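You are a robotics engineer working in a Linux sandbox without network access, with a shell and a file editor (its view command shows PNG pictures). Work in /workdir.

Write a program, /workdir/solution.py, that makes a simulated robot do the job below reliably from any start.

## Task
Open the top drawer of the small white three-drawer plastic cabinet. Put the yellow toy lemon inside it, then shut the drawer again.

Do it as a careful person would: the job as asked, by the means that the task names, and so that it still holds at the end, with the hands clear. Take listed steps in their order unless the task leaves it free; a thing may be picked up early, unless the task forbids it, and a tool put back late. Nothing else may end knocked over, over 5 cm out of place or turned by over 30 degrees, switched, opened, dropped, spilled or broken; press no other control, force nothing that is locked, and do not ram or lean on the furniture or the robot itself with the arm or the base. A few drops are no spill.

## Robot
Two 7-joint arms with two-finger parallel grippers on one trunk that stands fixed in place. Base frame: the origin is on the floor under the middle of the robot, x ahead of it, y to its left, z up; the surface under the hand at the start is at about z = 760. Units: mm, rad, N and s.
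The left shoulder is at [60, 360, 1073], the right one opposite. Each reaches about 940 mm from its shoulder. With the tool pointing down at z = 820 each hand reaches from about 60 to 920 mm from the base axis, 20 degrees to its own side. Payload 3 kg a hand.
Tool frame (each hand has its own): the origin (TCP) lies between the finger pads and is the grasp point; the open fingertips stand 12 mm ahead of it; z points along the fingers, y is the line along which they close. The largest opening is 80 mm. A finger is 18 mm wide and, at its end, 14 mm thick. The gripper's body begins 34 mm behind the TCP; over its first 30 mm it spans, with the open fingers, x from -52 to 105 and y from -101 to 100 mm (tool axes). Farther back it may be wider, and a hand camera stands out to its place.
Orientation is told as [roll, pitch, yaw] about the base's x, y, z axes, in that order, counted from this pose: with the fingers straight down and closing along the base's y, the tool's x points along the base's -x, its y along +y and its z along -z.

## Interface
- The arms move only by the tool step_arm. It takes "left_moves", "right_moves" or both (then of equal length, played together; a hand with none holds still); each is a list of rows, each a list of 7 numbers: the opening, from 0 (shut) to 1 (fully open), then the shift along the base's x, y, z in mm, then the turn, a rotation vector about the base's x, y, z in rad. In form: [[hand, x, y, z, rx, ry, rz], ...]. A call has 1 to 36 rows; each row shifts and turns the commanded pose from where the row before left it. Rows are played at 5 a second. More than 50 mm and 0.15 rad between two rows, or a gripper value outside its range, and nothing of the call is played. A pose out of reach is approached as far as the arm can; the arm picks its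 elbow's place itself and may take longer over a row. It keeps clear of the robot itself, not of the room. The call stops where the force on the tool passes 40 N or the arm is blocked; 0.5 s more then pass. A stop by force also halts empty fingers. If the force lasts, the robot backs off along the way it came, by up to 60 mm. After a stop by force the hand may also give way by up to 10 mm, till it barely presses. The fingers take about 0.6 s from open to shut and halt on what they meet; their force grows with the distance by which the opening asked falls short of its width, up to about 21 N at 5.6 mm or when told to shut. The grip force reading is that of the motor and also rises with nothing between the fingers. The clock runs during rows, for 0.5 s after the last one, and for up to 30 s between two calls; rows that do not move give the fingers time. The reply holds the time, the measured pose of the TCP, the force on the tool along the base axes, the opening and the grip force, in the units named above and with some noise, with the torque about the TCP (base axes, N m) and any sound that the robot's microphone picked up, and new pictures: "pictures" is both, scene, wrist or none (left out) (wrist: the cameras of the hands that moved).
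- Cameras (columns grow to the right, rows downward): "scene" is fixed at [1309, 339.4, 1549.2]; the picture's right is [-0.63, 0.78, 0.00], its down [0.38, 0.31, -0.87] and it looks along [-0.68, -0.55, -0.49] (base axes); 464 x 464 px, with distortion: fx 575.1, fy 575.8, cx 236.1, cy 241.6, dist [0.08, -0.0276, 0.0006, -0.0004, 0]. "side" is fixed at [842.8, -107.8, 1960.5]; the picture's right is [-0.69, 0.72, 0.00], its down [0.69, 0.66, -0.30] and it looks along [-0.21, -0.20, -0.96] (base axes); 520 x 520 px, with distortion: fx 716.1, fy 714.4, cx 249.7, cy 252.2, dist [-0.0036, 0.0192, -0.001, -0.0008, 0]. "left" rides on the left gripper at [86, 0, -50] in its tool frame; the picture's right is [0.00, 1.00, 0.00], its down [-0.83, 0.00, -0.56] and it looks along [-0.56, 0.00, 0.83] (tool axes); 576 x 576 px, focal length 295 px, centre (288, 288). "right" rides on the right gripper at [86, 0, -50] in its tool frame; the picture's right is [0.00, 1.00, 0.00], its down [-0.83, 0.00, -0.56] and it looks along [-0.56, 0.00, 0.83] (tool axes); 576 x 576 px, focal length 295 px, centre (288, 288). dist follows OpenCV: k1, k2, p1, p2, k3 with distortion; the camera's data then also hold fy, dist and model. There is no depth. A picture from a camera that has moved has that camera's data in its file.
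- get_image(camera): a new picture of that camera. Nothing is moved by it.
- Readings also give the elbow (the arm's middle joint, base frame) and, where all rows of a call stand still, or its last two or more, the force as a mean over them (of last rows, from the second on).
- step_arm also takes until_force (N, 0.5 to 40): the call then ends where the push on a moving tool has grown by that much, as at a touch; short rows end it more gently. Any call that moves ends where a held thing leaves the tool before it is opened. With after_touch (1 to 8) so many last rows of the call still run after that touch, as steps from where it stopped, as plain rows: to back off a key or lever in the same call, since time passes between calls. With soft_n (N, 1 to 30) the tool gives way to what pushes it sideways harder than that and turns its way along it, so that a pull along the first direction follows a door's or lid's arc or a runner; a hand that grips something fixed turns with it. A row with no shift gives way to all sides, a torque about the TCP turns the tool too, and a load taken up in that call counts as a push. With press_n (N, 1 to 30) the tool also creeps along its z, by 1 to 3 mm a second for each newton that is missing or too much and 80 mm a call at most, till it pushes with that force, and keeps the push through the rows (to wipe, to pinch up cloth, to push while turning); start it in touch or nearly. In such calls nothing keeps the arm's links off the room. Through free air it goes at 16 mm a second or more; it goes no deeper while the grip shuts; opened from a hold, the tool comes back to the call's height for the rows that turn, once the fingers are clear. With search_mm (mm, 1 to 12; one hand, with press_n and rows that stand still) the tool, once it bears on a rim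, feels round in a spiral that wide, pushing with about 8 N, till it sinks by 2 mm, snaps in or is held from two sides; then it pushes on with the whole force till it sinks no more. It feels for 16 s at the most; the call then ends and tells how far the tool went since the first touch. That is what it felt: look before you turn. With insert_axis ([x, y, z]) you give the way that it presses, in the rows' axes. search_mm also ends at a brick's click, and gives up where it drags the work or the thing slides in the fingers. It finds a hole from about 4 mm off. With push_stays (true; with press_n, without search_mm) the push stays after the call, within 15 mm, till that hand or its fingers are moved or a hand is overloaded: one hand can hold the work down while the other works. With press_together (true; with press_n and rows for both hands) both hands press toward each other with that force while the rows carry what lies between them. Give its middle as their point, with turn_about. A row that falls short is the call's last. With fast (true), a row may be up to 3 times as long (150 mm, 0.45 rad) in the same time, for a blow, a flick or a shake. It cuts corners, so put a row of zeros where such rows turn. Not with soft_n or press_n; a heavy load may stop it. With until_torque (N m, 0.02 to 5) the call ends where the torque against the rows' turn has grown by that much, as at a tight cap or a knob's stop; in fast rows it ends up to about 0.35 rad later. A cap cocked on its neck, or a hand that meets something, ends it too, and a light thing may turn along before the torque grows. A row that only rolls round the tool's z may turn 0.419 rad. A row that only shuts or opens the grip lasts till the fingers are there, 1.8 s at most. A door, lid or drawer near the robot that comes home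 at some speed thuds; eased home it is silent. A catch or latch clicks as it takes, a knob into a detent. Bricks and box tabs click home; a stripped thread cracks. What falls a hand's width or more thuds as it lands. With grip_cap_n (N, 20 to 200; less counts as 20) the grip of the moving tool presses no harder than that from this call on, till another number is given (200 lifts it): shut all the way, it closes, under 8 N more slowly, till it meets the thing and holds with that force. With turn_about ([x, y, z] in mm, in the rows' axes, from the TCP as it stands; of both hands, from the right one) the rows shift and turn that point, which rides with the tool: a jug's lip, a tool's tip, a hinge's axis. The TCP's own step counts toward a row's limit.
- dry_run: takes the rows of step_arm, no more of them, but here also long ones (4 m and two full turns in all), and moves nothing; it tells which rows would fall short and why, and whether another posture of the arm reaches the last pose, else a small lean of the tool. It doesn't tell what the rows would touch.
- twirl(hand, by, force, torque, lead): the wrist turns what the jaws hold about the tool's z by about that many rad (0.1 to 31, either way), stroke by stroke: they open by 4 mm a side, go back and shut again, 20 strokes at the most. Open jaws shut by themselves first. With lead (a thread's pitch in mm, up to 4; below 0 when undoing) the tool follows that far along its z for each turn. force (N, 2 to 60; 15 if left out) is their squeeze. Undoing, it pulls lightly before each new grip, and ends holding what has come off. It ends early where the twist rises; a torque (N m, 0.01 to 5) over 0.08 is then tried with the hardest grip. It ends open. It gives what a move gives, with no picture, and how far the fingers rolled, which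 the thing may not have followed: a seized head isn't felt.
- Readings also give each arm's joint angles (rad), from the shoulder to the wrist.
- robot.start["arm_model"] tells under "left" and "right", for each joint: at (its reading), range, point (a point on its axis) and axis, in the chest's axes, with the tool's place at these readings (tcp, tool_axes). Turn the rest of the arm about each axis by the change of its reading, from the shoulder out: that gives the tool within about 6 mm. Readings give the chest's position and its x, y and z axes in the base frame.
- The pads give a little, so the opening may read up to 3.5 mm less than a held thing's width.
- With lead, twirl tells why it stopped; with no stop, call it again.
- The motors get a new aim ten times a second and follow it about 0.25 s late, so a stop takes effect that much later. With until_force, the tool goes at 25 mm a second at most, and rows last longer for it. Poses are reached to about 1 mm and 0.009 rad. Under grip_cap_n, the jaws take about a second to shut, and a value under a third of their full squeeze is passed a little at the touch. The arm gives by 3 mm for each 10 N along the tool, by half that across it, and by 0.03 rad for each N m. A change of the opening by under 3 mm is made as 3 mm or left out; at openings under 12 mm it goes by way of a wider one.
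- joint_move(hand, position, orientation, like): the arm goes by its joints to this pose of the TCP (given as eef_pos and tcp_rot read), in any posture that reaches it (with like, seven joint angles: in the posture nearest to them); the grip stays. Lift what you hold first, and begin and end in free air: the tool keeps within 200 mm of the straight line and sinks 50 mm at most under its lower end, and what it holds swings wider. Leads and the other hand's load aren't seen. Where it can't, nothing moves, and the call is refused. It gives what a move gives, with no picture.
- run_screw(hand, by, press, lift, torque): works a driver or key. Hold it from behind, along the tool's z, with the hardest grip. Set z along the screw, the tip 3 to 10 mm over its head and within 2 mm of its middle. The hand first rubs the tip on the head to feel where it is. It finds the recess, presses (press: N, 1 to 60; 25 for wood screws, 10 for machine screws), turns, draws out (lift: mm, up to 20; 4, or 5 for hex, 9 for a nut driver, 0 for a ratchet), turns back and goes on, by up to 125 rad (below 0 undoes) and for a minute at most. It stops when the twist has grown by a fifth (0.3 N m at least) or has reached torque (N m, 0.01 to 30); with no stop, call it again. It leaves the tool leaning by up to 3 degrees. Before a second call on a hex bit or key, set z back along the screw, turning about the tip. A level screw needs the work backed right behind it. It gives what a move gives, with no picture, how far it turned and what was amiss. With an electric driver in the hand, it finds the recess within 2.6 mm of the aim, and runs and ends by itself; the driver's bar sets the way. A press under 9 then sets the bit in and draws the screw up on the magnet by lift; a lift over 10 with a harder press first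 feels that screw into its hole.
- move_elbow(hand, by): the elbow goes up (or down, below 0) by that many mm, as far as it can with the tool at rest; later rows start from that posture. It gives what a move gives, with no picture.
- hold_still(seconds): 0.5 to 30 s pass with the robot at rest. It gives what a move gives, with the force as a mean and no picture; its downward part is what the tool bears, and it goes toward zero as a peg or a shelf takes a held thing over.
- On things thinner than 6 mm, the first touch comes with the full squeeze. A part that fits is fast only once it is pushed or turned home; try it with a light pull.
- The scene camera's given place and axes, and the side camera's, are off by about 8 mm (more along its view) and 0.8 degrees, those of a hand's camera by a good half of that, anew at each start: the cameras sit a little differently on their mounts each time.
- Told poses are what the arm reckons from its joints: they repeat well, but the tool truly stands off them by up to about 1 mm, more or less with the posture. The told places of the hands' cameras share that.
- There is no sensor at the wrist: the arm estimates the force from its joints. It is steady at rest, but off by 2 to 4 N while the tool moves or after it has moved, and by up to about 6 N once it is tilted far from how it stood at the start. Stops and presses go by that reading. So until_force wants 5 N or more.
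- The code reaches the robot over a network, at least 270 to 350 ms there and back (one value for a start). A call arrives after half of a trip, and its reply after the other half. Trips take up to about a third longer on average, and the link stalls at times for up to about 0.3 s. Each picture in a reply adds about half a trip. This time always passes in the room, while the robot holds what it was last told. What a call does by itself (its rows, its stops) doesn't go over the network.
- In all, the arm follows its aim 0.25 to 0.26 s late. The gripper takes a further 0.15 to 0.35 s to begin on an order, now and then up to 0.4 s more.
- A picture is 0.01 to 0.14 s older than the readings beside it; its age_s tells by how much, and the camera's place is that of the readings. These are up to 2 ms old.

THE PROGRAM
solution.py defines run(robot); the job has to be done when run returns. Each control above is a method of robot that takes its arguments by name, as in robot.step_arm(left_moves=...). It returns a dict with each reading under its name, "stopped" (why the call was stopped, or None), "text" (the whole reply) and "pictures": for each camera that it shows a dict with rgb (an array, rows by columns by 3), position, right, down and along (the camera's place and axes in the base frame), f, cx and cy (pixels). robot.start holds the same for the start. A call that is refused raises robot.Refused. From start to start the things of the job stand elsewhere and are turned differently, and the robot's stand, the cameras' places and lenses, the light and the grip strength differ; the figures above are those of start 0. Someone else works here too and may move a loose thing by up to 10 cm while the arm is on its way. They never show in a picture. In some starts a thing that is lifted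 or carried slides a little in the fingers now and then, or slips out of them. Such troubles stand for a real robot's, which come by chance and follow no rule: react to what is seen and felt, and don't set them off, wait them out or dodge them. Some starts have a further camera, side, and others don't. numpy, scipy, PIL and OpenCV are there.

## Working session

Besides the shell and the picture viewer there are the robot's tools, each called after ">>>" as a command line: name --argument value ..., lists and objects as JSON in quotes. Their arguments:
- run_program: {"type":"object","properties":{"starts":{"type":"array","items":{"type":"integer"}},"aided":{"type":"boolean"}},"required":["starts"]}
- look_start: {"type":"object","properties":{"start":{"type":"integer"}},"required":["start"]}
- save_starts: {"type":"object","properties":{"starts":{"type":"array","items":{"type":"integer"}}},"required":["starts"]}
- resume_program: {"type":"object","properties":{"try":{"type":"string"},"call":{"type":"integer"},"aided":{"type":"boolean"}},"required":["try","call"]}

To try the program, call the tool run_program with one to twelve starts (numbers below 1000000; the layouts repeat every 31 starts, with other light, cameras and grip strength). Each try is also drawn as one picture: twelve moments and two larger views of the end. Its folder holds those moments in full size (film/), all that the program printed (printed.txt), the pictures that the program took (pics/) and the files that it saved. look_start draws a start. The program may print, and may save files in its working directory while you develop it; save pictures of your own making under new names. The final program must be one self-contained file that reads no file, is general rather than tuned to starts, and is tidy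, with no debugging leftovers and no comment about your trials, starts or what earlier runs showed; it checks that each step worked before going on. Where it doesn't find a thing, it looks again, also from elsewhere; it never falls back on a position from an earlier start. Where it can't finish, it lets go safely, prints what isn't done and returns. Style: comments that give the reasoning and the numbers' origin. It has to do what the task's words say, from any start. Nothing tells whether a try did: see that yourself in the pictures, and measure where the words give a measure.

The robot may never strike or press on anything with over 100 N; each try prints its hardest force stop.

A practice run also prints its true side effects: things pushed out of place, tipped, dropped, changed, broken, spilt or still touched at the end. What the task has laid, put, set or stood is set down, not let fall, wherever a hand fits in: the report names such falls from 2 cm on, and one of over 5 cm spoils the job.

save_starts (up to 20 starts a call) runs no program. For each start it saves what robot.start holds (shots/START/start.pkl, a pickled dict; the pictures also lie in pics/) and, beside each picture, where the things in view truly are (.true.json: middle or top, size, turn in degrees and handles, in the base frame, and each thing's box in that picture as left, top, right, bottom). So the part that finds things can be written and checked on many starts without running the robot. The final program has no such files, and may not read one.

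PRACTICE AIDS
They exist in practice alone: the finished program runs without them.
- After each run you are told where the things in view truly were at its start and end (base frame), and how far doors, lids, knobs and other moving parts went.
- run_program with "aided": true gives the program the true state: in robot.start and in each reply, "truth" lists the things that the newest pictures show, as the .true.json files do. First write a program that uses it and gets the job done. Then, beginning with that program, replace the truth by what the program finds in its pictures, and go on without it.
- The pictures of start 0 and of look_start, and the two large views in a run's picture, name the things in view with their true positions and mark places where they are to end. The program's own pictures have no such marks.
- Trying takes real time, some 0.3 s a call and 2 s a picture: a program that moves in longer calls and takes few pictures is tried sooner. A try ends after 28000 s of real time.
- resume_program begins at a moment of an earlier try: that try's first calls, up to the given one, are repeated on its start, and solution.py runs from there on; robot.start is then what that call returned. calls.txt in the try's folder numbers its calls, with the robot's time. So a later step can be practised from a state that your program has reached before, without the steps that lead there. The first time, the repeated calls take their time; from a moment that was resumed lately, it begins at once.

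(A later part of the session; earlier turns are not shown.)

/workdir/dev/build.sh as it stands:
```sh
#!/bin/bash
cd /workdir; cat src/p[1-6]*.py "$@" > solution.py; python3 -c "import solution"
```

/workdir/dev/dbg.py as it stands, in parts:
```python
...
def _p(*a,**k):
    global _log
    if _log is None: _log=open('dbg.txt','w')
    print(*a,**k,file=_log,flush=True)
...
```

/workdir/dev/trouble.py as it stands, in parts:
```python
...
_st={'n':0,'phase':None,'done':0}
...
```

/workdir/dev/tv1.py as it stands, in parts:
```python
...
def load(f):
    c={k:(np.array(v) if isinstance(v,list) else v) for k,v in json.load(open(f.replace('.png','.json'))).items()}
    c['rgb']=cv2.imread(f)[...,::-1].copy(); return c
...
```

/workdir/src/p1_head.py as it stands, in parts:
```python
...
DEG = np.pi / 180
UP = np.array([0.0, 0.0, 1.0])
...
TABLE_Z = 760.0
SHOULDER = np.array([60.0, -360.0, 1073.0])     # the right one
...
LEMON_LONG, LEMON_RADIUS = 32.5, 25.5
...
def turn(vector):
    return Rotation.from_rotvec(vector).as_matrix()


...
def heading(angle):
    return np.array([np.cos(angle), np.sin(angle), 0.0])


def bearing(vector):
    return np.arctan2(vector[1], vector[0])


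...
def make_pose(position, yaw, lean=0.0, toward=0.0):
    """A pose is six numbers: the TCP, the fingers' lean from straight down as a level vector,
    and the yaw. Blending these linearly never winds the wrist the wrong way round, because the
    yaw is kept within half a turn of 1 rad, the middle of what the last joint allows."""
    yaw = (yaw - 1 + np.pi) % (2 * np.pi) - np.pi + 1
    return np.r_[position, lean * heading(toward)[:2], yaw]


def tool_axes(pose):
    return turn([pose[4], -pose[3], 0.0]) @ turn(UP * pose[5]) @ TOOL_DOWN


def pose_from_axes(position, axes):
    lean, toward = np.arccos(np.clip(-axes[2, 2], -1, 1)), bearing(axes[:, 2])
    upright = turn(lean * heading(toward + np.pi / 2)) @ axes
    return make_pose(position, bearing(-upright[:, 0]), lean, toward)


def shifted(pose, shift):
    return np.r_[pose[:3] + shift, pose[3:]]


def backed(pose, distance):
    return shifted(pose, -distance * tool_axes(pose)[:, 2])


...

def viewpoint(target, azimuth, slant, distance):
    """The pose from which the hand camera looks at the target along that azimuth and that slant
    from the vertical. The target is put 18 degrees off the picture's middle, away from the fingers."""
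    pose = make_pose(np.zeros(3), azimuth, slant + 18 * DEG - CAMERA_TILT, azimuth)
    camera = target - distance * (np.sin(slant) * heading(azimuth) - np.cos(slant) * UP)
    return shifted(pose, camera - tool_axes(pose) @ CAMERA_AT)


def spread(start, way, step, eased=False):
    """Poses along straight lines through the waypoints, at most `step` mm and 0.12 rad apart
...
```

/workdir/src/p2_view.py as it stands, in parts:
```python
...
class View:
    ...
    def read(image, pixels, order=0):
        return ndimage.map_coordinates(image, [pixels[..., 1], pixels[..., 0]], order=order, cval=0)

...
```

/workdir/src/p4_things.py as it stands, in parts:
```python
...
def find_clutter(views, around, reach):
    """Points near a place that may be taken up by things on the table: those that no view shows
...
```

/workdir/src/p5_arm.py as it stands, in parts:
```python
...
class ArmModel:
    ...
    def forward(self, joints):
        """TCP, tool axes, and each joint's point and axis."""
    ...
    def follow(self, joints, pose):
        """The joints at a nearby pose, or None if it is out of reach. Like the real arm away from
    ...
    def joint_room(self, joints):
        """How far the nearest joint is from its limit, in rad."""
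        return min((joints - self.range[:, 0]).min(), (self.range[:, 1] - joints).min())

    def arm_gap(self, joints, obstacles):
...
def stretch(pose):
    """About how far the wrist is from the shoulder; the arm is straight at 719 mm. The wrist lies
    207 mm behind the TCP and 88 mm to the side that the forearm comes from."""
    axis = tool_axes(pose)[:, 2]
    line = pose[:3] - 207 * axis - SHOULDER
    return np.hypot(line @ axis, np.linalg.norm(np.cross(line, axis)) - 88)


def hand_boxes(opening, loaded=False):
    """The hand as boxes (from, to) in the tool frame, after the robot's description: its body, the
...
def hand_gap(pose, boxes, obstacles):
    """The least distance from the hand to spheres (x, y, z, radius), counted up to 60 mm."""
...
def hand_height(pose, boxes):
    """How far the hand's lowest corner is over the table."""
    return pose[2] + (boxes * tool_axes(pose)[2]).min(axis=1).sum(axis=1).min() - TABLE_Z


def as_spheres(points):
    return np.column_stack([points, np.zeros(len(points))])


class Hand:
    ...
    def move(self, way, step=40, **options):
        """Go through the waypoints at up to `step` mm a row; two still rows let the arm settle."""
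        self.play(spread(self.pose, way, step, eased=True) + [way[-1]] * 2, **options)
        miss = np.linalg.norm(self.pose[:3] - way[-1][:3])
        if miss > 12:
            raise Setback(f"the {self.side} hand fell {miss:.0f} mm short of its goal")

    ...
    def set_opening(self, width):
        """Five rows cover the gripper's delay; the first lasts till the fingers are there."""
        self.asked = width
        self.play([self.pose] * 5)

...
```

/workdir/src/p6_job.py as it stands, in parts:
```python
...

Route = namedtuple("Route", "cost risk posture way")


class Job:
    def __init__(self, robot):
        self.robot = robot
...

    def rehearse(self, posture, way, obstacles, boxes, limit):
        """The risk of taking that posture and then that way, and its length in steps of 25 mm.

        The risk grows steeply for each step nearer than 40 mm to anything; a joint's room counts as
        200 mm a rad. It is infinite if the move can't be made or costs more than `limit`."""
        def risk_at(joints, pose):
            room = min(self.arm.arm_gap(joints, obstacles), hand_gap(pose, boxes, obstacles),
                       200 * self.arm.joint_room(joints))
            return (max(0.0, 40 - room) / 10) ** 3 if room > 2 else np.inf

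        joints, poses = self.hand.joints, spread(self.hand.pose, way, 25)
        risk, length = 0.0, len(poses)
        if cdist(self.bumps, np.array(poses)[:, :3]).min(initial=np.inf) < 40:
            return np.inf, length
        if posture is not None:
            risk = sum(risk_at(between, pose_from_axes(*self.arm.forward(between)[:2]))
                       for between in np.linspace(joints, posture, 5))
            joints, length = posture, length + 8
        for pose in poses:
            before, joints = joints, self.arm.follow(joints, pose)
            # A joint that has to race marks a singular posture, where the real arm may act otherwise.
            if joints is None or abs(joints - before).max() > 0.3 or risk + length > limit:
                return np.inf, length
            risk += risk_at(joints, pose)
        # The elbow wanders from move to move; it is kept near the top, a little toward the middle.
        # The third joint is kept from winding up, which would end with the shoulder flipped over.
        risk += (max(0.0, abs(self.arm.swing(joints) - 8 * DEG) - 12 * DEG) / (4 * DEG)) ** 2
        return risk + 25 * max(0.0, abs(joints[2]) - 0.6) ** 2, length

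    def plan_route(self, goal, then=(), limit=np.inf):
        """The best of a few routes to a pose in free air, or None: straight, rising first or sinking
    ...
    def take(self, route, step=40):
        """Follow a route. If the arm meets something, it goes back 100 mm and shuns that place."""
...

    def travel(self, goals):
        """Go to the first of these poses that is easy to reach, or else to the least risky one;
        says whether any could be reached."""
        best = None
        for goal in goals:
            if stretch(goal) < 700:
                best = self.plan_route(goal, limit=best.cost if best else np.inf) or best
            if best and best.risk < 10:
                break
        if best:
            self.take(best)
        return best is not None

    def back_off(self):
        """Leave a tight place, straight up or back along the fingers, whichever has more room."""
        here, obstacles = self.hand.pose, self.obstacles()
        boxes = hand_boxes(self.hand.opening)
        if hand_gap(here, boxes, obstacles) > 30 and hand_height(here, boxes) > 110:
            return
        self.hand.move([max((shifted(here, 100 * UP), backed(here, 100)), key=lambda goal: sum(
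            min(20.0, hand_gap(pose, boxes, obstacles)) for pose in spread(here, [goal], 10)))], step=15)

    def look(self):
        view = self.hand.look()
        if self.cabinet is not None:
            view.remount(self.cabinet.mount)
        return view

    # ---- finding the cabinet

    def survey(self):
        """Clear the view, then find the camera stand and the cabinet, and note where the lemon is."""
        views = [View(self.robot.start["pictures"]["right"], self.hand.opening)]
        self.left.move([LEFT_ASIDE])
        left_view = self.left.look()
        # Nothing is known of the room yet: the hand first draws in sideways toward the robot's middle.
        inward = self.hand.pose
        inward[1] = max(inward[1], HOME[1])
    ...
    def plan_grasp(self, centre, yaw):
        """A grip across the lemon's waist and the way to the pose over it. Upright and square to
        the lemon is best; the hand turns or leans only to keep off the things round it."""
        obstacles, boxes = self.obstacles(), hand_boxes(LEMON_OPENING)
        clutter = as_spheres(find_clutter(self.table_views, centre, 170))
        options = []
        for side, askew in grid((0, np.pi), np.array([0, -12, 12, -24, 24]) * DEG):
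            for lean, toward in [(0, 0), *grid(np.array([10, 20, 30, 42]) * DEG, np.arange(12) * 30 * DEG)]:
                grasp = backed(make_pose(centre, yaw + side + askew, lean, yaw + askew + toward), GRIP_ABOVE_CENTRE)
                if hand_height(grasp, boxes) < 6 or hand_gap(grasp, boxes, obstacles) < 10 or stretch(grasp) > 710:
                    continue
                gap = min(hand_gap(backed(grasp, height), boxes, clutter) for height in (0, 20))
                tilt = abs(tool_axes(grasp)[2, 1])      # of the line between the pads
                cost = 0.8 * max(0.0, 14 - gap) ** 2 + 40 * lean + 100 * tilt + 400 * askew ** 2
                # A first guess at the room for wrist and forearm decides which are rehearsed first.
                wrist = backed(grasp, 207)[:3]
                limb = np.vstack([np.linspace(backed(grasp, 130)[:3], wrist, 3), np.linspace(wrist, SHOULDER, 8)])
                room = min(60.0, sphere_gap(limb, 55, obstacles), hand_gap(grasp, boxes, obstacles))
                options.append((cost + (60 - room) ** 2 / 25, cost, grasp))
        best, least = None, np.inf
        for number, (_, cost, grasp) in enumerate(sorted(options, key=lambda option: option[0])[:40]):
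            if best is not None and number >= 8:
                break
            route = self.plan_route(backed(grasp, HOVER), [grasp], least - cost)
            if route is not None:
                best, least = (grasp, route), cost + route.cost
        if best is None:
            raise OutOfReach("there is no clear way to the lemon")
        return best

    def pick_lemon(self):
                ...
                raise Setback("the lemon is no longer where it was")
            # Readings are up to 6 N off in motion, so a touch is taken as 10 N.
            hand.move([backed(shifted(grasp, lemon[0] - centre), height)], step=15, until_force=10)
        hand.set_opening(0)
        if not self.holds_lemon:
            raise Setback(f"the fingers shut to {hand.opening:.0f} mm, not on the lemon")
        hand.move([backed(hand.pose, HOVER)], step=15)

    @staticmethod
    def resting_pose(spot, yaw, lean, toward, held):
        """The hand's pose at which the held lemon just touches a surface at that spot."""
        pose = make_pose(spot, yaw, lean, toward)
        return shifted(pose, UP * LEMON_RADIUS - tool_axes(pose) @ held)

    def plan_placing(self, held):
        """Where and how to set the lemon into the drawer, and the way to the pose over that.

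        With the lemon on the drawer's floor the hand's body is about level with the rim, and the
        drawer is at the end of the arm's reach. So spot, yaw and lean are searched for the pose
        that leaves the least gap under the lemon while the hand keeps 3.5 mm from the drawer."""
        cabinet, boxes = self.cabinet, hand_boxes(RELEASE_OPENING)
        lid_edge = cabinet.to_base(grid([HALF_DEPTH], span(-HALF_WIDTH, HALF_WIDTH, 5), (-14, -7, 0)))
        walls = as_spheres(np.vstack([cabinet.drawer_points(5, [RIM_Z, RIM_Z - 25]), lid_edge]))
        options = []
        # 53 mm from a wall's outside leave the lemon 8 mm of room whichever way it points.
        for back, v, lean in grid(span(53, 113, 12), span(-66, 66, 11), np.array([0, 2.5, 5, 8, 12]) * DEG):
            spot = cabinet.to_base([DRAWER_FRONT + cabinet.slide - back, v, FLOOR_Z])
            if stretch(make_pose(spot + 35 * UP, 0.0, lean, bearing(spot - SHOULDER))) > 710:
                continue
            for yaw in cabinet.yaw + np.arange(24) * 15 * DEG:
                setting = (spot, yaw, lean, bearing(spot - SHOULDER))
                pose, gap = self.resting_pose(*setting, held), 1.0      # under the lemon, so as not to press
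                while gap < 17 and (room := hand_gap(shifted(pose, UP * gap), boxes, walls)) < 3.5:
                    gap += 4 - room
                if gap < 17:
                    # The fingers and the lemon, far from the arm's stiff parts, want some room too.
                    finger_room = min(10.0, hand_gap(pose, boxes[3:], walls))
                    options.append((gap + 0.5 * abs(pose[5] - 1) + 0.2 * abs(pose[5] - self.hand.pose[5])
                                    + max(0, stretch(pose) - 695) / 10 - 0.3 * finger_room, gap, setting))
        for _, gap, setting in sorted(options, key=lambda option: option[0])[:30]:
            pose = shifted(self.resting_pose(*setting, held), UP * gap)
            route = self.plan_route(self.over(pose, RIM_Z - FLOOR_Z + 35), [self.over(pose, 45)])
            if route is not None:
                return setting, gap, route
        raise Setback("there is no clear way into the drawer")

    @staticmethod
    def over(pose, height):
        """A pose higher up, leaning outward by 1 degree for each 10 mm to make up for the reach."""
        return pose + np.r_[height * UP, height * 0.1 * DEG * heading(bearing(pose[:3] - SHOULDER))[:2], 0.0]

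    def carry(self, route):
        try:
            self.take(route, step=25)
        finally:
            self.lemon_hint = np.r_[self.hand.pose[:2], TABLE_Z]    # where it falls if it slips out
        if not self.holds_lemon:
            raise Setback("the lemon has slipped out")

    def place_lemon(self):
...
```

View /workdir/runs/015_start3010/film.png

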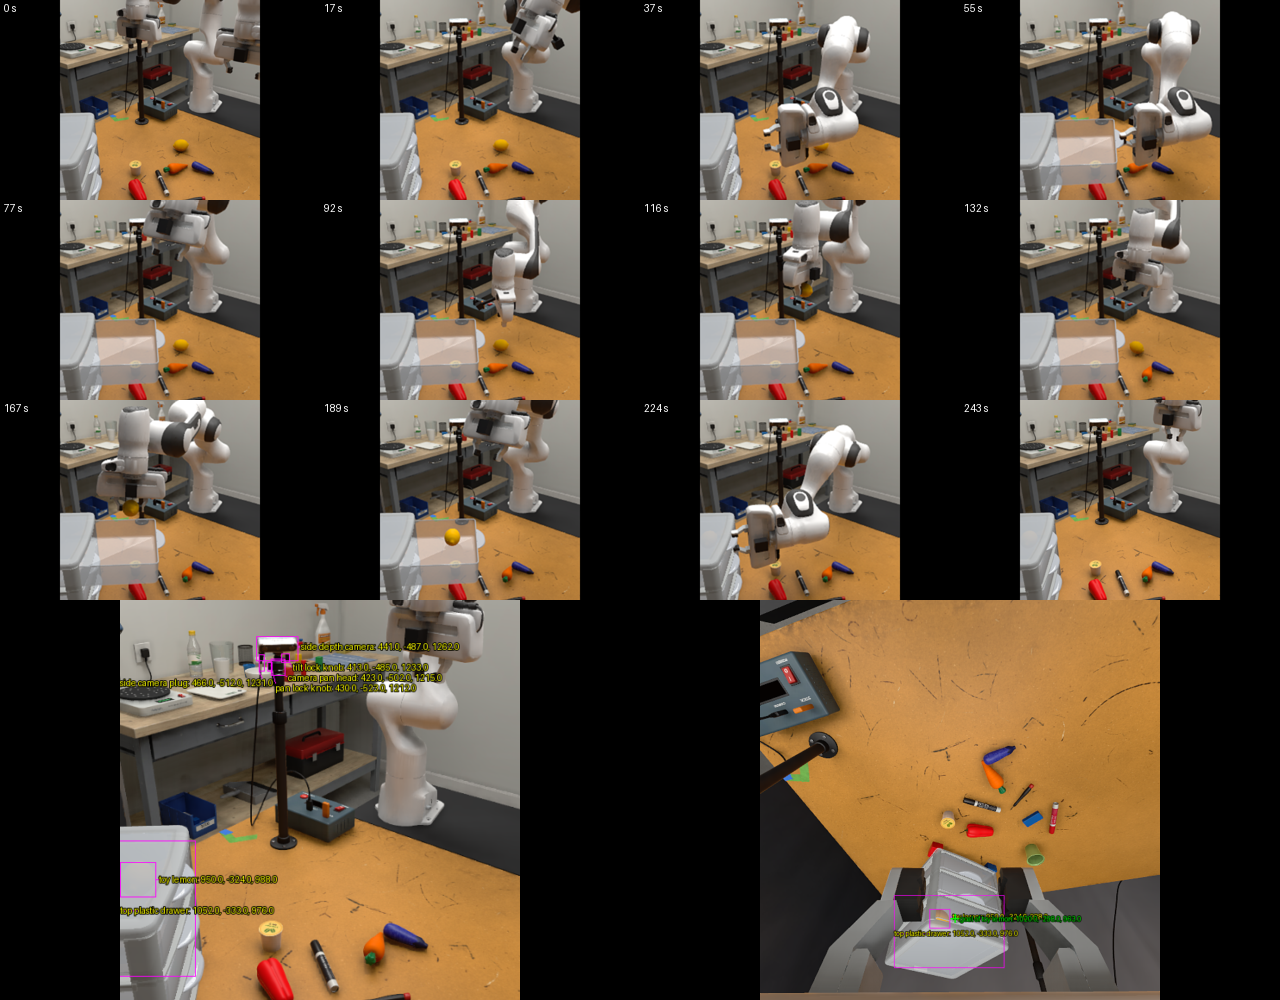

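```bash
cd /workdir && python3 - <<'EOF'
p='src/p6_job.py'; s=open(p).read()

old=s[s.index("    def rehearse(self"):s.index("        # The elbow wanders")]
new='''    def rehearse(self, posture, way, obstacles, boxes, limit):
        """The risk of taking that posture and then that way, and its length in steps of 25 mm.

        The risk grows steeply for each step nearer than 40 mm to anything; a joint's room counts as
        200 mm a rad. It is infinite if the move can't be made or costs more than `limit`."""
        def room_at(joints, pose):
            return min(self.arm.arm_gap(joints, obstacles), hand_gap(pose, boxes, obstacles),
                       200 * self.arm.joint_room(joints))

        def risk_at(joints, pose):
            room = room_at(joints, pose)
            return (max(0.0, 40 - room) / 10) ** 3 if room > least_room else np.inf

        joints, poses = self.hand.joints, spread(self.hand.pose, way, 25)
        least_room = min(2.0, room_at(joints, self.hand.pose) - 1)     # a tight place may always be left
        risk, length = 0.0, len(poses)
        if cdist(self.bumps, np.array(poses)[:, :3]).min(initial=np.inf) < 40:
            return np.inf, length
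        if posture is not None:
            risk = sum(risk_at(between, pose_from_axes(*self.arm.forward(between)[:2]))
                       for between in np.linspace(joints, posture, 5))
            joints, length = posture, length + 8
        for pose in poses:
            before, joints = joints, self.arm.follow(joints, pose)
            # A joint that has to race marks a singular posture, where the real arm may act otherwise.
            if joints is None or abs(joints - before).max() > 0.3 or risk + length > limit:
                return np.inf, length
            risk += risk_at(joints, pose)
'''
s=s.replace(old,new)

old=s[s.index("    def travel(self"):s.index("    def look(self):")]
new='''    def travel(self, goals):
        """Go to the first of these poses that is easy to reach, or else to the least risky one;
        says whether any was reached. A move that fails is planned anew once."""
        goals = [goal for goal in goals if stretch(goal) < EASY_STRETCH]
        for _ in range(2):
            best = None
            for goal in goals:
                best = self.plan_route(goal, limit=best.cost if best else np.inf) or best
                if best and best.risk < 10:
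                    break
            if best is None:
                break
            try:
                self.take(best)
                return True
            except Setback as setback:
                print(f"On the way: {setback}.")
        return False

    def back_off(self):
        """Leave a tight place by 100 mm: up, back along the fingers, or up and leaning where the
        arm is nearly stretched. Of the ways within reach it takes the one with most room."""
        here, obstacles = self.hand.pose, self.obstacles()
        boxes = hand_boxes(self.hand.opening)
        if hand_gap(here, boxes, obstacles) > 30 and hand_height(here, boxes) > 110:
            return

        def merit(goal):
            room = sum(min(20.0, hand_gap(pose, boxes, obstacles)) for pose in np.linspace(here, goal, 10))
            return stretch(goal) < FULL_STRETCH, room

        try:
            self.hand.move([max(shifted(here, 100 * UP), backed(here, 100), over(here, 100), key=merit)], step=15)
        except Setback as setback:
            print(f"Backing off: {setback}.")

'''
s=s.replace(old,new)

old=s[s.index("    @staticmethod\n    def over(pose"):s.index("    def carry(self")]
s=s.replace(old,"").replace("self.over(pose","over(pose")
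old=s[s.index("    @staticmethod\n    def resting_pose"):s.index("    def plan_placing")]
s=s.replace(old,"").replace("self.resting_pose(","resting_pose(")
s=s.replace("stretch(grasp) > 710","stretch(grasp) > FULL_STRETCH").replace("bearing(spot - SHOULDER))) > 710","bearing(spot - SHOULDER))) > FULL_STRETCH")
s=s.replace('''


Route = namedtuple("Route", "cost risk posture way")
''','''

EASY_STRETCH, FULL_STRETCH = 700.0, 710.0   # see stretch(); nearer to straight, the elbow has to race

Route = namedtuple("Route", "cost risk posture way")
''')
open(p,'w').write(s)

p='src/p1_head.py'; s=open(p).read()
s=s.replace('''def viewpoint(target''','''def over(pose, height):
    """A pose higher up, leaning outward by 1 degree for each 10 mm to make up for the reach."""
    return pose + np.r_[height * UP, height * 0.1 * DEG * heading(bearing(pose[:3] - SHOULDER))[:2], 0.0]


def resting_pose(spot, yaw, lean, toward, held):
    """The hand's pose at which the lemon, `held` there in the tool frame, just touches that spot."""
    pose = make_pose(spot, yaw, lean, toward)
    return shifted(pose, UP * LEMON_RADIUS - tool_axes(pose) @ held)


def viewpoint(target''')
open(p,'w').write(s)

p='dev/trouble.py'; s=open(p).read()
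s+='''
_survey=Job.survey
def _survey2(self):
    _survey(self)
    if _SC not in (8,9): return
    _st['done']=1
    self.pick_lemon()
    c=np.r_[self.hand.pose[:2],TABLE_Z+LEMON_RADIUS]
    cl=find_clutter(self.table_views,c,200); cl=cl[cl[:,2]<TABLE_Z+35]
    rng=np.random.default_rng(_start); opts=[]
    for k in range(300):
        a=rng.uniform(0,2*np.pi); p=c+rng.uniform(60,100 if _SC==8 else 170)*heading(a); yaw=rng.uniform(-.5,2.5)
        l=(cl-p)@turn(UP*yaw); d=(np.hypot(l[:,0]/36,l[:,1]/26).min(initial=9)-1)*28
        if d>3: opts.append((d,k,p,yaw))
    for d,_,p,yaw in sorted(opts)[:60]:
        pose=make_pose(p+28*UP,yaw)
        if hand_gap(pose,hand_boxes(62),as_spheres(cl))<0: continue
        r=self.plan_route(backed(pose,110),[pose])
        if r is not None and r.risk<150: break
    _p('  RELOCATE',p,yaw/DEG,'clear',d)
    self.take(r); self.hand.move([pose],step=12); self.hand.set_opening(60); self.hand.move([r.way[-1]],step=15)
    self.lemon_hint=c
Job.survey=_survey2
'''
open(p,'w').write(s)
EOF
dev/build.sh dev/dbg.py dev/trouble.py; python3 - <<'EOF'
import json,glob
for s in range(31):
    for f in sorted(glob.glob(f'/workdir/shots/{s}/pics/*.true.json')):
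        t=json.load(open(f)); t=t if isinstance(t,list) else t.get('things',t)
        l=[x for x in t if x['name']=='toy lemon']
        if l:
            dy=100 if s in (1,2,4,12,15,17,21,27,28) else 0 if s in (0,6,22,24,30) else 50
            m=l[0]['middle']; print(s,(round(m[0]),round(m[1]-dy)),end='; '); break
EOF
```

```text
Traceback (most recent call last):
  File "<stdin>", line 8, in <module>
KeyError: 'middle'
```

```bash
cd /workdir && head -c 600 shots/0/pics/*right*.true.json; echo; python3 - <<'EOF'
import json,glob
for s in range(31):
    for f in sorted(glob.glob(f'/workdir/shots/{s}/pics/*.true.json')):
        t=json.load(open(f)); t=t if isinstance(t,list) else t.get('things',t)
        l=[x for x in t if x['name']=='toy lemon']
        if l:
            dy=100 if s in (1,2,4,12,15,17,21,27,28) else 0 if s in (0,6,22,24,30) else 50
            m=[v for k,v in l[0].items() if isinstance(v,list) and len(v)==3][0]; print(s,(round(m[0]),round(m[1]-dy)),end='; '); break
EOF
```

```text
{"time_s": 0.0, "things": [{"name": "top plastic drawer", "centre": [1052.0, -384.0, 976.0], "handles": [[939.0, -257.0, 1023.0]], "moves": "slides", "axis": [-0.67, 0.74, 0.0], "now": 0.0, "shut_open": [0.0, 210.0], "box": [192, 474, 377, 563]}, {"name": "toy lemon", "centre": [572.0, -366.0, 785.0], "size": [70.0, 51.0, 51.0], "yaw": -22.0, "tilt": 0, "foot_top_z": [760.0, 811.0], "box": [277, 263, 308, 298]}, {"name": "tilt lock knob", "centre": [413.0, -535.0, 1233.0], "handles": [[412.0, -534.0, 1233.0]], "moves": "turns", "axis": [-0.8, 0.6, 0.0], "pivot": [423.0, -542.0, 1233.0], "now":
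0 (572, -366); 1 (499, -347); 2 (494, -205); 3 (510, -244); 4 (519, -440); 5 (522, -428); 6 (511, -291); 7 (618, -438); 8 (494, -102); 9 (646, -368); 10 (611, -428); 11 (512, -413); 12 (542, -368); 13 (598, -409); 14 (599, -367); 15 (645, -362); 16 (613, -418); 17 (641, -305); 18 (502, -246); 19 (518, -305); 20 (521, -338); 21 (497, -269); 22 (506, -397); 23 (639, -393); 24 (589, -276); 25 (526, -292); 26 (493, -298); 27 (557, -317); 28 (496, -204); 29 (504, -438); 30 (541, -385); 
```

>>> run_program --starts '[5002,8015,8022,8007,8025,8006,8021,9004]'

```text
start 5002: the program ran to its end; ended at 211 s after 70 calls; force stops 0; side effects: none; picture: runs/016_start5002/film.png
truly, at the start (base frame, mm): top plastic drawer middle [1052.0, -334.0, 976.0], slid to 0.0 (shut 0.0, open 210.0); toy lemon middle [512.0, -363.0, 785.0], turned 97.0 degrees; camera pan head middle [423.0, -502.0, 1215.0], turned to -0.0 degrees (shut 0.0, open 35.0); side depth camera middle [441.0, -487.0, 1262.0], turned to 27.0 degrees (shut 0.0, open 55.0); pan lock knob middle [430.0, -523.0, 1212.0], turned to 0.0 degrees (shut 0.0, open 90.0); side camera plug middle [466.0, -512.0, 1231.0], turned -90.0 degrees; memory stick middle [339.0, -429.0, 839.0], turned -90.0 degrees; side camera cable middle [406.0, -578.0, 922.0]; recorder cable plug middle [334.0, -489.0, 839.0], turned -90.0 degrees; recorder power switch middle [279.0, -429.0, 824.0], turned to -11.0 degrees (shut -11.0, open 11.0); camera recorder middle [305.0, -495.0, 791.0], turned -90.0 degrees; record button middle [279.0, -555.0, 823.0], slid to -0.0 (shut 0.0, open 2.0); toy eggplant middle [572.0, -47.0, 776.0], turned -81.0 degrees
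truly, at the end (base frame, mm): top plastic drawer middle [1052.0, -333.0, 976.0], slid to 0.0 (shut 0.0, open 210.0); toy lemon middle [951.0, -318.0, 988.0], turned -136.0 degrees; top plastic drawer inside top [1020.0, -297.0, 963.0], turned -138.0 degrees; side depth camera middle [441.0, -487.0, 1262.0], turned to 27.0 degrees (shut 0.0, open 55.0); camera pan head middle [423.0, -502.0, 1215.0], turned to -0.0 degrees (shut 0.0, open 35.0); side camera plug middle [466.0, -512.0, 1231.0], turned -90.0 degrees; pan lock knob middle [430.0, -523.0, 1212.0], turned to 0.0 degrees (shut 0.0, open 90.0)
truly, parts that move: top plastic drawer slides from 0 (shut) to 210 (open) mm: 0 at the start, 0 to 197.7 on the way, 0 at the end; camera pan head turns from 0 (shut) to 35 (open) degrees: -0 at the start, -0 to -0 on the way, -0 at the end; side depth camera turns from 0 (shut) to 55 (open) degrees: 27 at the start, 27 to 27 on the way, 27 at the end; pan lock knob turns from 0 (shut) to 90 (open) degrees: 0 at the start, 0 to 0 on the way, 0 at the end; recorder power switch turns from -11 (shut) to 11 (open) degrees: -11 at the start, -11 to -11 on the way, -11 at the end; record button slides from 0 (shut) to 2 (open) mm: -0 at the start, -0 to -0 on the way, -0 at the end; middle plastic drawer slides from 0 (shut) to 210 (open) mm: 0 at the start, 0 to 0 on the way, 0 at the end; bottom plastic drawer slides from 0 (shut) to 210 (open) mm: 0 at the start, 0 to 0 on the way, 0 at the end
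The top drawer is 197.3 mm out.
Fetching the lemon: staged: the held thing left the tool.
The lemon lies in the drawer.
The top drawer is 0.0 mm out.
Done: the lemon is in the top drawer and the drawer is shut.

start 8015: the program ran to its end; ended at 274 s after 97 calls; force stops 0; side effects: none; picture: runs/016_start8015/film.png
truly, at the start (base frame, mm): top plastic drawer middle [1052.0, -284.0, 976.0], slid to 0.0 (shut 0.0, open 210.0); toy lemon middle [641.0, -205.0, 785.0], turned -141.0 degrees; tilt lock knob middle [413.0, -435.0, 1233.0], turned to 0.0 degrees (shut 0.0, open 90.0); side depth camera middle [441.0, -437.0, 1262.0], turned to 27.0 degrees (shut 0.0, open 55.0); camera pan head middle [423.0, -452.0, 1215.0], turned to -0.0 degrees (shut 0.0, open 35.0); side camera plug middle [466.0, -462.0, 1231.0], turned -90.0 degrees; pan lock knob middle [430.0, -473.0, 1212.0], turned to 0.0 degrees (shut 0.0, open 90.0); side camera cable middle [407.0, -528.0, 922.0]; memory stick middle [339.0, -379.0, 839.0], turned -90.0 degrees; recorder cable plug middle [334.0, -439.0, 839.0], turned -90.0 degrees; recorder power switch middle [279.0, -379.0, 824.0], turned to -11.0 degrees (shut -11.0, open 11.0)
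truly, at the end (base frame, mm): top plastic drawer middle [1052.0, -284.0, 976.0], slid to 0.0 (shut 0.0, open 210.0); toy lemon middle [951.0, -281.0, 988.0], turned -110.0 degrees; top plastic drawer inside top [1020.0, -248.0, 963.0], turned -138.0 degrees; tilt lock knob middle [413.0, -435.0, 1233.0], turned to 0.0 degrees (shut 0.0, open 90.0); side depth camera middle [441.0, -437.0, 1262.0], turned to 27.0 degrees (shut 0.0, open 55.0); camera pan head middle [423.0, -452.0, 1215.0], turned to -0.0 degrees (shut 0.0, open 35.0); side camera plug middle [466.0, -462.0, 1231.0], turned -90.0 degrees; pan lock knob middle [430.0, -473.0, 1212.0], turned to 0.0 degrees (shut 0.0, open 90.0)
truly, parts that move: top plastic drawer slides from 0 (shut) to 210 (open) mm: 0 at the start, 0 to 197.3 on the way, 0 at the end; tilt lock knob turns from 0 (shut) to 90 (open) degrees: 0 at the start, 0 to 0 on the way, 0 at the end; side depth camera turns from 0 (shut) to 55 (open) degrees: 27 at the start, 27 to 27 on the way, 27 at the end; camera pan head turns from 0 (shut) to 35 (open) degrees: -0 at the start, -0 to -0 on the way, -0 at the end; pan lock knob turns from 0 (shut) to 90 (open) degrees: 0 at the start, 0 to 0 on the way, 0 at the end; recorder power switch turns from -11 (shut) to 11 (open) degrees: -11 at the start, -11 to -11 on the way, -11 at the end; middle plastic drawer slides from 0 (shut) to 210 (open) mm: 0 at the start, 0 to 0.1 on the way, 0.1 at the end; bottom plastic drawer slides from 0 (shut) to 210 (open) mm: 0 at the start, 0 to 0.1 on the way, 0.1 at the end
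The top drawer is 196.5 mm out.
Fetching the lemon: stopped in row 5 (right hand): the force on the tool changed by as much as was asked; the commanded pose now lies on the row's line, as far along as the tool got.
The lemon lies in the drawer.
The top drawer is 0.0 mm out.
Done: the lemon is in the top drawer and the drawer is shut.

start 8022: the program ran to its end; ended at 273 s after 85 calls; force stops 0; side effects: none; picture: runs/016_start8022/film.png
truly, at the start (base frame, mm): top plastic drawer middle [1052.0, -384.0, 976.0], slid to 0.0 (shut 0.0, open 210.0); toy lemon middle [589.0, -276.0, 785.0], turned -10.0 degrees; top plastic drawer inside top [1020.0, -348.0, 963.0], turned -138.0 degrees; side depth camera middle [441.0, -537.0, 1262.0], turned to 27.0 degrees (shut 0.0, open 55.0); side camera plug middle [466.0, -562.0, 1231.0], turned -90.0 degrees; camera pan head middle [423.0, -552.0, 1215.0], turned to -0.0 degrees (shut 0.0, open 35.0); pan lock knob middle [430.0, -573.0, 1212.0], turned to 0.0 degrees (shut 0.0, open 90.0); side camera cable middle [407.0, -628.0, 922.0]; memory stick middle [339.0, -479.0, 839.0], turned -90.0 degrees; recorder cable plug middle [334.0, -539.0, 839.0], turned -90.0 degrees
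truly, at the end (base frame, mm): top plastic drawer middle [1052.0, -384.0, 976.0], slid to 0.0 (shut 0.0, open 210.0); toy lemon middle [949.0, -383.0, 988.0], turned 65.0 degrees; top plastic drawer inside top [1021.0, -348.0, 963.0], turned -138.0 degrees; side depth camera middle [441.0, -537.0, 1262.0], turned to 27.0 degrees (shut 0.0, open 55.0); camera pan head middle [423.0, -552.0, 1215.0], turned to -0.0 degrees (shut 0.0, open 35.0); side camera plug middle [466.0, -562.0, 1231.0], turned -90.0 degrees
truly, parts that move: top plastic drawer slides from 0 (shut) to 210 (open) mm: 0 at the start, 0 to 196.7 on the way, 0 at the end; side depth camera turns from 0 (shut) to 55 (open) degrees: 27 at the start, 27 to 27 on the way, 27 at the end; camera pan head turns from 0 (shut) to 35 (open) degrees: -0 at the start, -0 to -0 on the way, -0 at the end; pan lock knob turns from 0 (shut) to 90 (open) degrees: 0 at the start, 0 to 0 on the way, 0 at the end; middle plastic drawer slides from 0 (shut) to 210 (open) mm: 0 at the start, 0 to 0 on the way, 0 at the end; recorder power switch turns from -11 (shut) to 11 (open) degrees: -11 at the start, -11 to -11 on the way, -11 at the end; bottom plastic drawer slides from 0 (shut) to 210 (open) mm: 0 at the start, 0 to 0 on the way, 0 at the end
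The top drawer is 196.1 mm out.
The lemon lies in the drawer.
The top drawer is 0.0 mm out.
Done: the lemon is in the top drawer and the drawer is shut.

start 8007: the program ran to its end; ended at 251 s after 85 calls; force stops 0; side effects: none; picture: runs/016_start8007/film.png
truly, at the start (base frame, mm): top plastic drawer middle [1052.0, -334.0, 976.0], slid to 0.0 (shut 0.0, open 210.0); toy lemon middle [646.0, -318.0, 785.0], turned 80.0 degrees; top plastic drawer inside top [1020.0, -298.0, 963.0], turned -138.0 degrees; side depth camera middle [441.0, -487.0, 1262.0], turned to 27.0 degrees (shut 0.0, open 55.0); tilt lock knob middle [413.0, -485.0, 1233.0], turned to 0.0 degrees (shut 0.0, open 90.0); side camera plug middle [466.0, -512.0, 1231.0], turned -90.0 degrees; camera pan head middle [423.0, -502.0, 1215.0], turned to -0.0 degrees (shut 0.0, open 35.0); pan lock knob middle [430.0, -523.0, 1212.0], turned to 0.0 degrees (shut 0.0, open 90.0); side camera cable middle [406.0, -578.0, 922.0]; memory stick middle [339.0, -429.0, 839.0], turned -90.0 degrees; recorder cable plug middle [334.0, -489.0, 839.0], turned -90.0 degrees
truly, at the end (base frame, mm): top plastic drawer middle [1054.0, -335.0, 976.0], slid to -0.0 (shut 0.0, open 210.0); toy lemon middle [945.0, -330.0, 988.0], turned 27.0 degrees; top plastic drawer inside top [1022.0, -299.0, 963.0], turned -138.0 degrees; tilt lock knob middle [413.0, -485.0, 1233.0], turned to 0.0 degrees (shut 0.0, open 90.0); side depth camera middle [441.0, -487.0, 1262.0], turned to 27.0 degrees (shut 0.0, open 55.0); camera pan head middle [423.0, -502.0, 1215.0], turned to -0.0 degrees (shut 0.0, open 35.0); side camera plug middle [466.0, -512.0, 1231.0], turned -90.0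 degrees; pan lock knob middle [430.0, -523.0, 1212.0], turned to 0.0 degrees (shut 0.0, open 90.0)
truly, parts that move: top plastic drawer slides from 0 (shut) to 210 (open) mm: 0 at the start, 0 to 198 on the way, -0 at the end; side depth camera turns from 0 (shut) to 55 (open) degrees: 27 at the start, 27 to 27 on the way, 27 at the end; tilt lock knob turns from 0 (shut) to 90 (open) degrees: 0 at the start, 0 to 0 on the way, 0 at the end; camera pan head turns from 0 (shut) to 35 (open) degrees: -0 at the start, -0 to -0 on the way, -0 at the end; pan lock knob turns from 0 (shut) to 90 (open) degrees: 0 at the start, 0 to 0 on the way, 0 at the end; middle plastic drawer slides from 0 (shut) to 210 (open) mm: 0 at the start, 0 to 0 on the way, 0 at the end; recorder power switch turns from -11 (shut) to 11 (open) degrees: -11 at the start, -11 to -11 on the way, -11 at the end; bottom plastic drawer slides from 0 (shut) to 210 (open) mm: 0 at the start, 0 to 0 on the way, 0 at the end
The top drawer is 198.5 mm out.
The lemon lies in the drawer.
The top drawer is 0.0 mm out.
Done: the lemon is in the top drawer and the drawer is shut.

start 8025: the program ran to its end; ended at 240 s after 83 calls; force stops 0; side effects: none; picture: runs/016_start8025/film.png
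truly, at the start (base frame, mm): top plastic drawer middle [1052.0, -284.0, 976.0], slid to 0.0 (shut 0.0, open 210.0); toy lemon middle [557.0, -217.0, 785.0], turned 40.0 degrees; top plastic drawer inside top [1020.0, -248.0, 963.0], turned -138.0 degrees; side depth camera middle [441.0, -437.0, 1262.0], turned to 27.0 degrees (shut 0.0, open 55.0); side camera plug middle [466.0, -462.0, 1231.0], turned -90.0 degrees; camera pan head middle [423.0, -452.0, 1215.0], turned to -0.0 degrees (shut 0.0, open 35.0); pan lock knob middle [430.0, -473.0, 1212.0], turned to 0.0 degrees (shut 0.0, open 90.0); side camera cable middle [407.0, -528.0, 922.0]; memory stick middle [339.0, -379.0, 839.0], turned -90.0 degrees; recorder cable plug middle [334.0, -439.0, 839.0], turned -90.0 degrees; recorder power switch middle [279.0, -379.0, 824.0], turned to -11.0 degrees (shut -11.0, open 11.0)
truly, at the end (base frame, mm): top plastic drawer middle [1051.0, -282.0, 976.0], slid to 0.5 (shut 0.0, open 210.0); toy lemon middle [945.0, -278.0, 988.0], turned 41.0 degrees; top plastic drawer inside top [1019.0, -246.0, 963.0], turned -138.0 degrees; side depth camera middle [441.0, -437.0, 1262.0], turned to 27.0 degrees (shut 0.0, open 55.0); camera pan head middle [423.0, -452.0, 1215.0], turned to -0.0 degrees (shut 0.0, open 35.0); side camera plug middle [466.0, -462.0, 1231.0], turned -90.0 degrees; pan lock knob middle [430.0, -473.0, 1212.0], turned to 0.0 degrees (shut 0.0, open 90.0)
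truly, parts that move: top plastic drawer slides from 0 (shut) to 210 (open) mm: 0 at the start, 0 to 196.8 on the way, 0.5 at the end; side depth camera turns from 0 (shut) to 55 (open) degrees: 27 at the start, 27 to 27 on the way, 27 at the end; camera pan head turns from 0 (shut) to 35 (open) degrees: -0 at the start, -0 to -0 on the way, -0 at the end; pan lock knob turns from 0 (shut) to 90 (open) degrees: 0 at the start, 0 to 0 on the way, 0 at the end; recorder power switch turns from -11 (shut) to 11 (open) degrees: -11 at the start, -11 to -11 on the way, -11 at the end; middle plastic drawer slides from 0 (shut) to 210 (open) mm: 0 at the start, 0 to 0.1 on the way, 0.1 at the end; bottom plastic drawer slides from 0 (shut) to 210 (open) mm: 0 at the start, 0 to 0.1 on the way, 0.1 at the end
The top drawer is 196.0 mm out.
The lemon lies in the drawer.
The top drawer is 0.0 mm out.
Done: the lemon is in the top drawer and the drawer is shut.

start 8006: the program ran to its end; ended at 263 s after 85 calls; force stops 0; side effects: none; picture: runs/016_start8006/film.png
truly, at the start (base frame, mm): top plastic drawer middle [1052.0, -334.0, 976.0], slid to 0.0 (shut 0.0, open 210.0); toy lemon middle [494.0, -52.0, 785.0], turned -159.0 degrees; top plastic drawer inside top [1020.0, -298.0, 963.0], turned -138.0 degrees; pan lock knob middle [430.0, -523.0, 1212.0], turned to 0.0 degrees (shut 0.0, open 90.0); camera pan head middle [423.0, -502.0, 1215.0], turned to -0.0 degrees (shut 0.0, open 35.0); side camera plug middle [466.0, -512.0, 1231.0], turned -90.0 degrees; side depth camera middle [441.0, -487.0, 1262.0], turned to 27.0 degrees (shut 0.0, open 55.0); side camera cable middle [406.0, -578.0, 922.0]; record button middle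 [279.0, -555.0, 823.0], slid to -0.0 (shut 0.0, open 2.0); recorder cable plug middle [334.0, -489.0, 839.0], turned -90.0 degrees; toy eggplant middle [572.0, -47.0, 776.0], turned -81.0 degrees; small screwdriver middle [736.0, -3.0, 767.0], turned -43.0 degrees
truly, at the end (base frame, mm): top plastic drawer middle [1051.0, -334.0, 976.0], slid to 0.0 (shut 0.0, open 210.0); toy lemon middle [956.0, -318.0, 988.0], turned -136.0 degrees; top plastic drawer inside top [1019.0, -298.0, 963.0], turned -138.0 degrees; side depth camera middle [441.0, -487.0, 1262.0], turned to 27.0 degrees (shut 0.0, open 55.0); camera pan head middle [423.0, -502.0, 1215.0], turned to -0.0 degrees (shut 0.0, open 35.0); side camera plug middle [466.0, -512.0, 1231.0], turned -90.0 degrees; pan lock knob middle [430.0, -523.0, 1212.0], turned to 0.0 degrees (shut 0.0, open 90.0)
truly, parts that move: top plastic drawer slides from 0 (shut) to 210 (open) mm: 0 at the start, 0 to 196.5 on the way, 0 at the end; pan lock knob turns from 0 (shut) to 90 (open) degrees: 0 at the start, 0 to 0 on the way, 0 at the end; camera pan head turns from 0 (shut) to 35 (open) degrees: -0 at the start, -0 to -0 on the way, -0 at the end; side depth camera turns from 0 (shut) to 55 (open) degrees: 27 at the start, 27 to 27 on the way, 27 at the end; record button slides from 0 (shut) to 2 (open) mm: -0 at the start, -0 to -0 on the way, -0 at the end; middle plastic drawer slides from 0 (shut) to 210 (open) mm: 0 at the start, 0 to 0 on the way, 0 at the end; recorder power switch turns from -11 (shut) to 11 (open) degrees: -11 at the start, -11 to -11 on the way, -11 at the end; bottom plastic drawer slides from 0 (shut) to 210 (open) mm: 0 at the start, 0 to 0 on the way, 0 at the end
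The top drawer is 196.0 mm out.
The lemon lies in the drawer.
The top drawer is 0.0 mm out.
Done: the lemon is in the top drawer and the drawer is shut.

start 8021: the program ran to its end; ended at 296 s after 100 calls; force stops 0; side effects: none; picture: runs/016_start8021/film.png
truly, at the start (base frame, mm): top plastic drawer middle [1052.0, -334.0, 976.0], slid to 0.0 (shut 0.0, open 210.0); toy lemon middle [639.0, -343.0, 785.0], turned 58.0 degrees; side camera cable middle [407.0, -578.0, 922.0]; memory stick middle [339.0, -429.0, 839.0], turned -90.0 degrees; recorder cable plug middle [334.0, -489.0, 839.0], turned -90.0 degrees; recorder power switch middle [279.0, -429.0, 824.0], turned to -11.0 degrees (shut -11.0, open 11.0); coffee pod middle [744.0, -243.0, 782.0], turned -65.0 degrees; toy eggplant middle [572.0, -47.0, 776.0], turned -81.0 degrees
truly, at the end (base frame, mm): top plastic drawer middle [1053.0, -334.0, 976.0], slid to 0.0 (shut 0.0, open 210.0); toy lemon middle [960.0, -310.0, 988.0], turned -101.0 degrees; top plastic drawer inside top [1021.0, -299.0, 963.0], turned -138.0 degrees; camera pan head middle [423.0, -502.0, 1215.0], turned to -0.0 degrees (shut 0.0, open 35.0); side camera plug middle [466.0, -512.0, 1231.0], turned -90.0 degrees; pan lock knob middle [430.0, -523.0, 1212.0], turned to 0.0 degrees (shut 0.0, open 90.0)
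truly, parts that move: top plastic drawer slides from 0 (shut) to 210 (open) mm: 0 at the start, 0 to 197.4 on the way, 0 at the end; recorder power switch turns from -11 (shut) to 11 (open) degrees: -11 at the start, -11 to -11 on the way, -11 at the end; middle plastic drawer slides from 0 (shut) to 210 (open) mm: 0 at the start, 0 to 0 on the way, 0 at the end; record button slides from 0 (shut) to 2 (open) mm: -0 at the start, -0 to -0 on the way, -0 at the end; bottom plastic drawer slides from 0 (shut) to 210 (open) mm: 0 at the start, 0 to 0 on the way, 0 at the end; camera pan head turns from 0 (shut) to 35 (open) degrees: -0 at the start, -0 to -0 on the way, -0 at the end; pan lock knob turns from 0 (shut) to 90 (open) degrees: 0 at the start, 0 to 0 on the way, 0 at the end
The top drawer is 197.6 mm out.
Fetching the lemon: stopped in row 5 (right hand): the force on the tool changed by as much as was asked; the commanded pose now lies on the row's line, as far along as the tool got.
The lemon lies in the drawer.
The top drawer is 0.0 mm out.
Done: the lemon is in the top drawer and the drawer is shut.

start 9004: the program ran to its end; ended at 455 s after 149 calls; force stops 0; side effects: none; picture: runs/016_start9004/film.png
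truly, at the start (base frame, mm): top plastic drawer middle [1052.0, -334.0, 976.0], slid to 0.0 (shut 0.0, open 210.0); toy lemon middle [599.0, -317.0, 785.0], turned -164.0 degrees; top plastic drawer inside top [1020.0, -298.0, 963.0], turned -138.0 degrees; side depth camera middle [441.0, -487.0, 1262.0], turned to 27.0 degrees (shut 0.0, open 55.0); side camera cable middle [407.0, -578.0, 922.0]; memory stick middle [339.0, -429.0, 839.0], turned -90.0 degrees; recorder cable plug middle [334.0, -489.0, 839.0], turned -90.0 degrees; recorder power switch middle [279.0, -429.0, 824.0], turned to -11.0 degrees (shut -11.0, open 11.0); camera recorder middle [305.0, -495.0, 791.0], turned -90.0 degrees
truly, at the end (base frame, mm): top plastic drawer middle [1053.0, -334.0, 976.0], slid to 0.0 (shut 0.0, open 210.0); toy lemon middle [639.0, -193.0, 785.0], turned -56.0 degrees; top plastic drawer inside top [1021.0, -298.0, 963.0], turned -138.0 degrees; tilt lock knob middle [413.0, -485.0, 1233.0], turned to 0.0 degrees (shut 0.0, open 90.0); side depth camera middle [441.0, -487.0, 1262.0], turned to 27.0 degrees (shut 0.0, open 55.0); camera pan head middle [423.0, -502.0, 1215.0], turned to -0.0 degrees (shut 0.0, open 35.0); side camera plug middle [466.0, -512.0, 1231.0], turned -90.0 degrees; pan lock knob middle [430.0, -523.0, 1212.0], turned to 0.0 degrees (shut 0.0, open 90.0)
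truly, parts that move: top plastic drawer slides from 0 (shut) to 210 (open) mm: 0 at the start, 0 to 197.9 on the way, 0 at the end; side depth camera turns from 0 (shut) to 55 (open) degrees: 27 at the start, 27 to 27 on the way, 27 at the end; recorder power switch turns from -11 (shut) to 11 (open) degrees: -11 at the start, -11 to -11 on the way, -11 at the end; middle plastic drawer slides from 0 (shut) to 210 (open) mm: 0 at the start, 0 to 0 on the way, 0 at the end; record button slides from 0 (shut) to 2 (open) mm: -0 at the start, -0 to -0 on the way, -0 at the end; bottom plastic drawer slides from 0 (shut) to 210 (open) mm: 0 at the start, 0 to 0 on the way, 0 at the end; tilt lock knob turns from 0 (shut) to 90 (open) degrees: 0 at the start, 0 to 0 on the way, 0 at the end; camera pan head turns from 0 (shut) to 35 (open) degrees: -0 at the start, -0 to -0 on the way, -0 at the end
The top drawer is 197.5 mm out.
Fetching the lemon: the lemon is no longer where it was.
Fetching the lemon: the lemon is no longer where it was.
Fetching the lemon: the lemon is no longer where it was.
Fetching the lemon: the lemon is no longer where it was.
Fetching the lemon: the lemon is no longer where it was.
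Fetching the lemon: the lemon is no longer where it was.
Fetching the lemon: the lemon is no longer where it was.
Fetching the lemon: the lemon is no longer where it was.
Giving up trying to put the lemon into it: the lemon is not in the drawer after eight attempts.
The top drawer is 0.0 mm out.
Not done: put the lemon into it.
```

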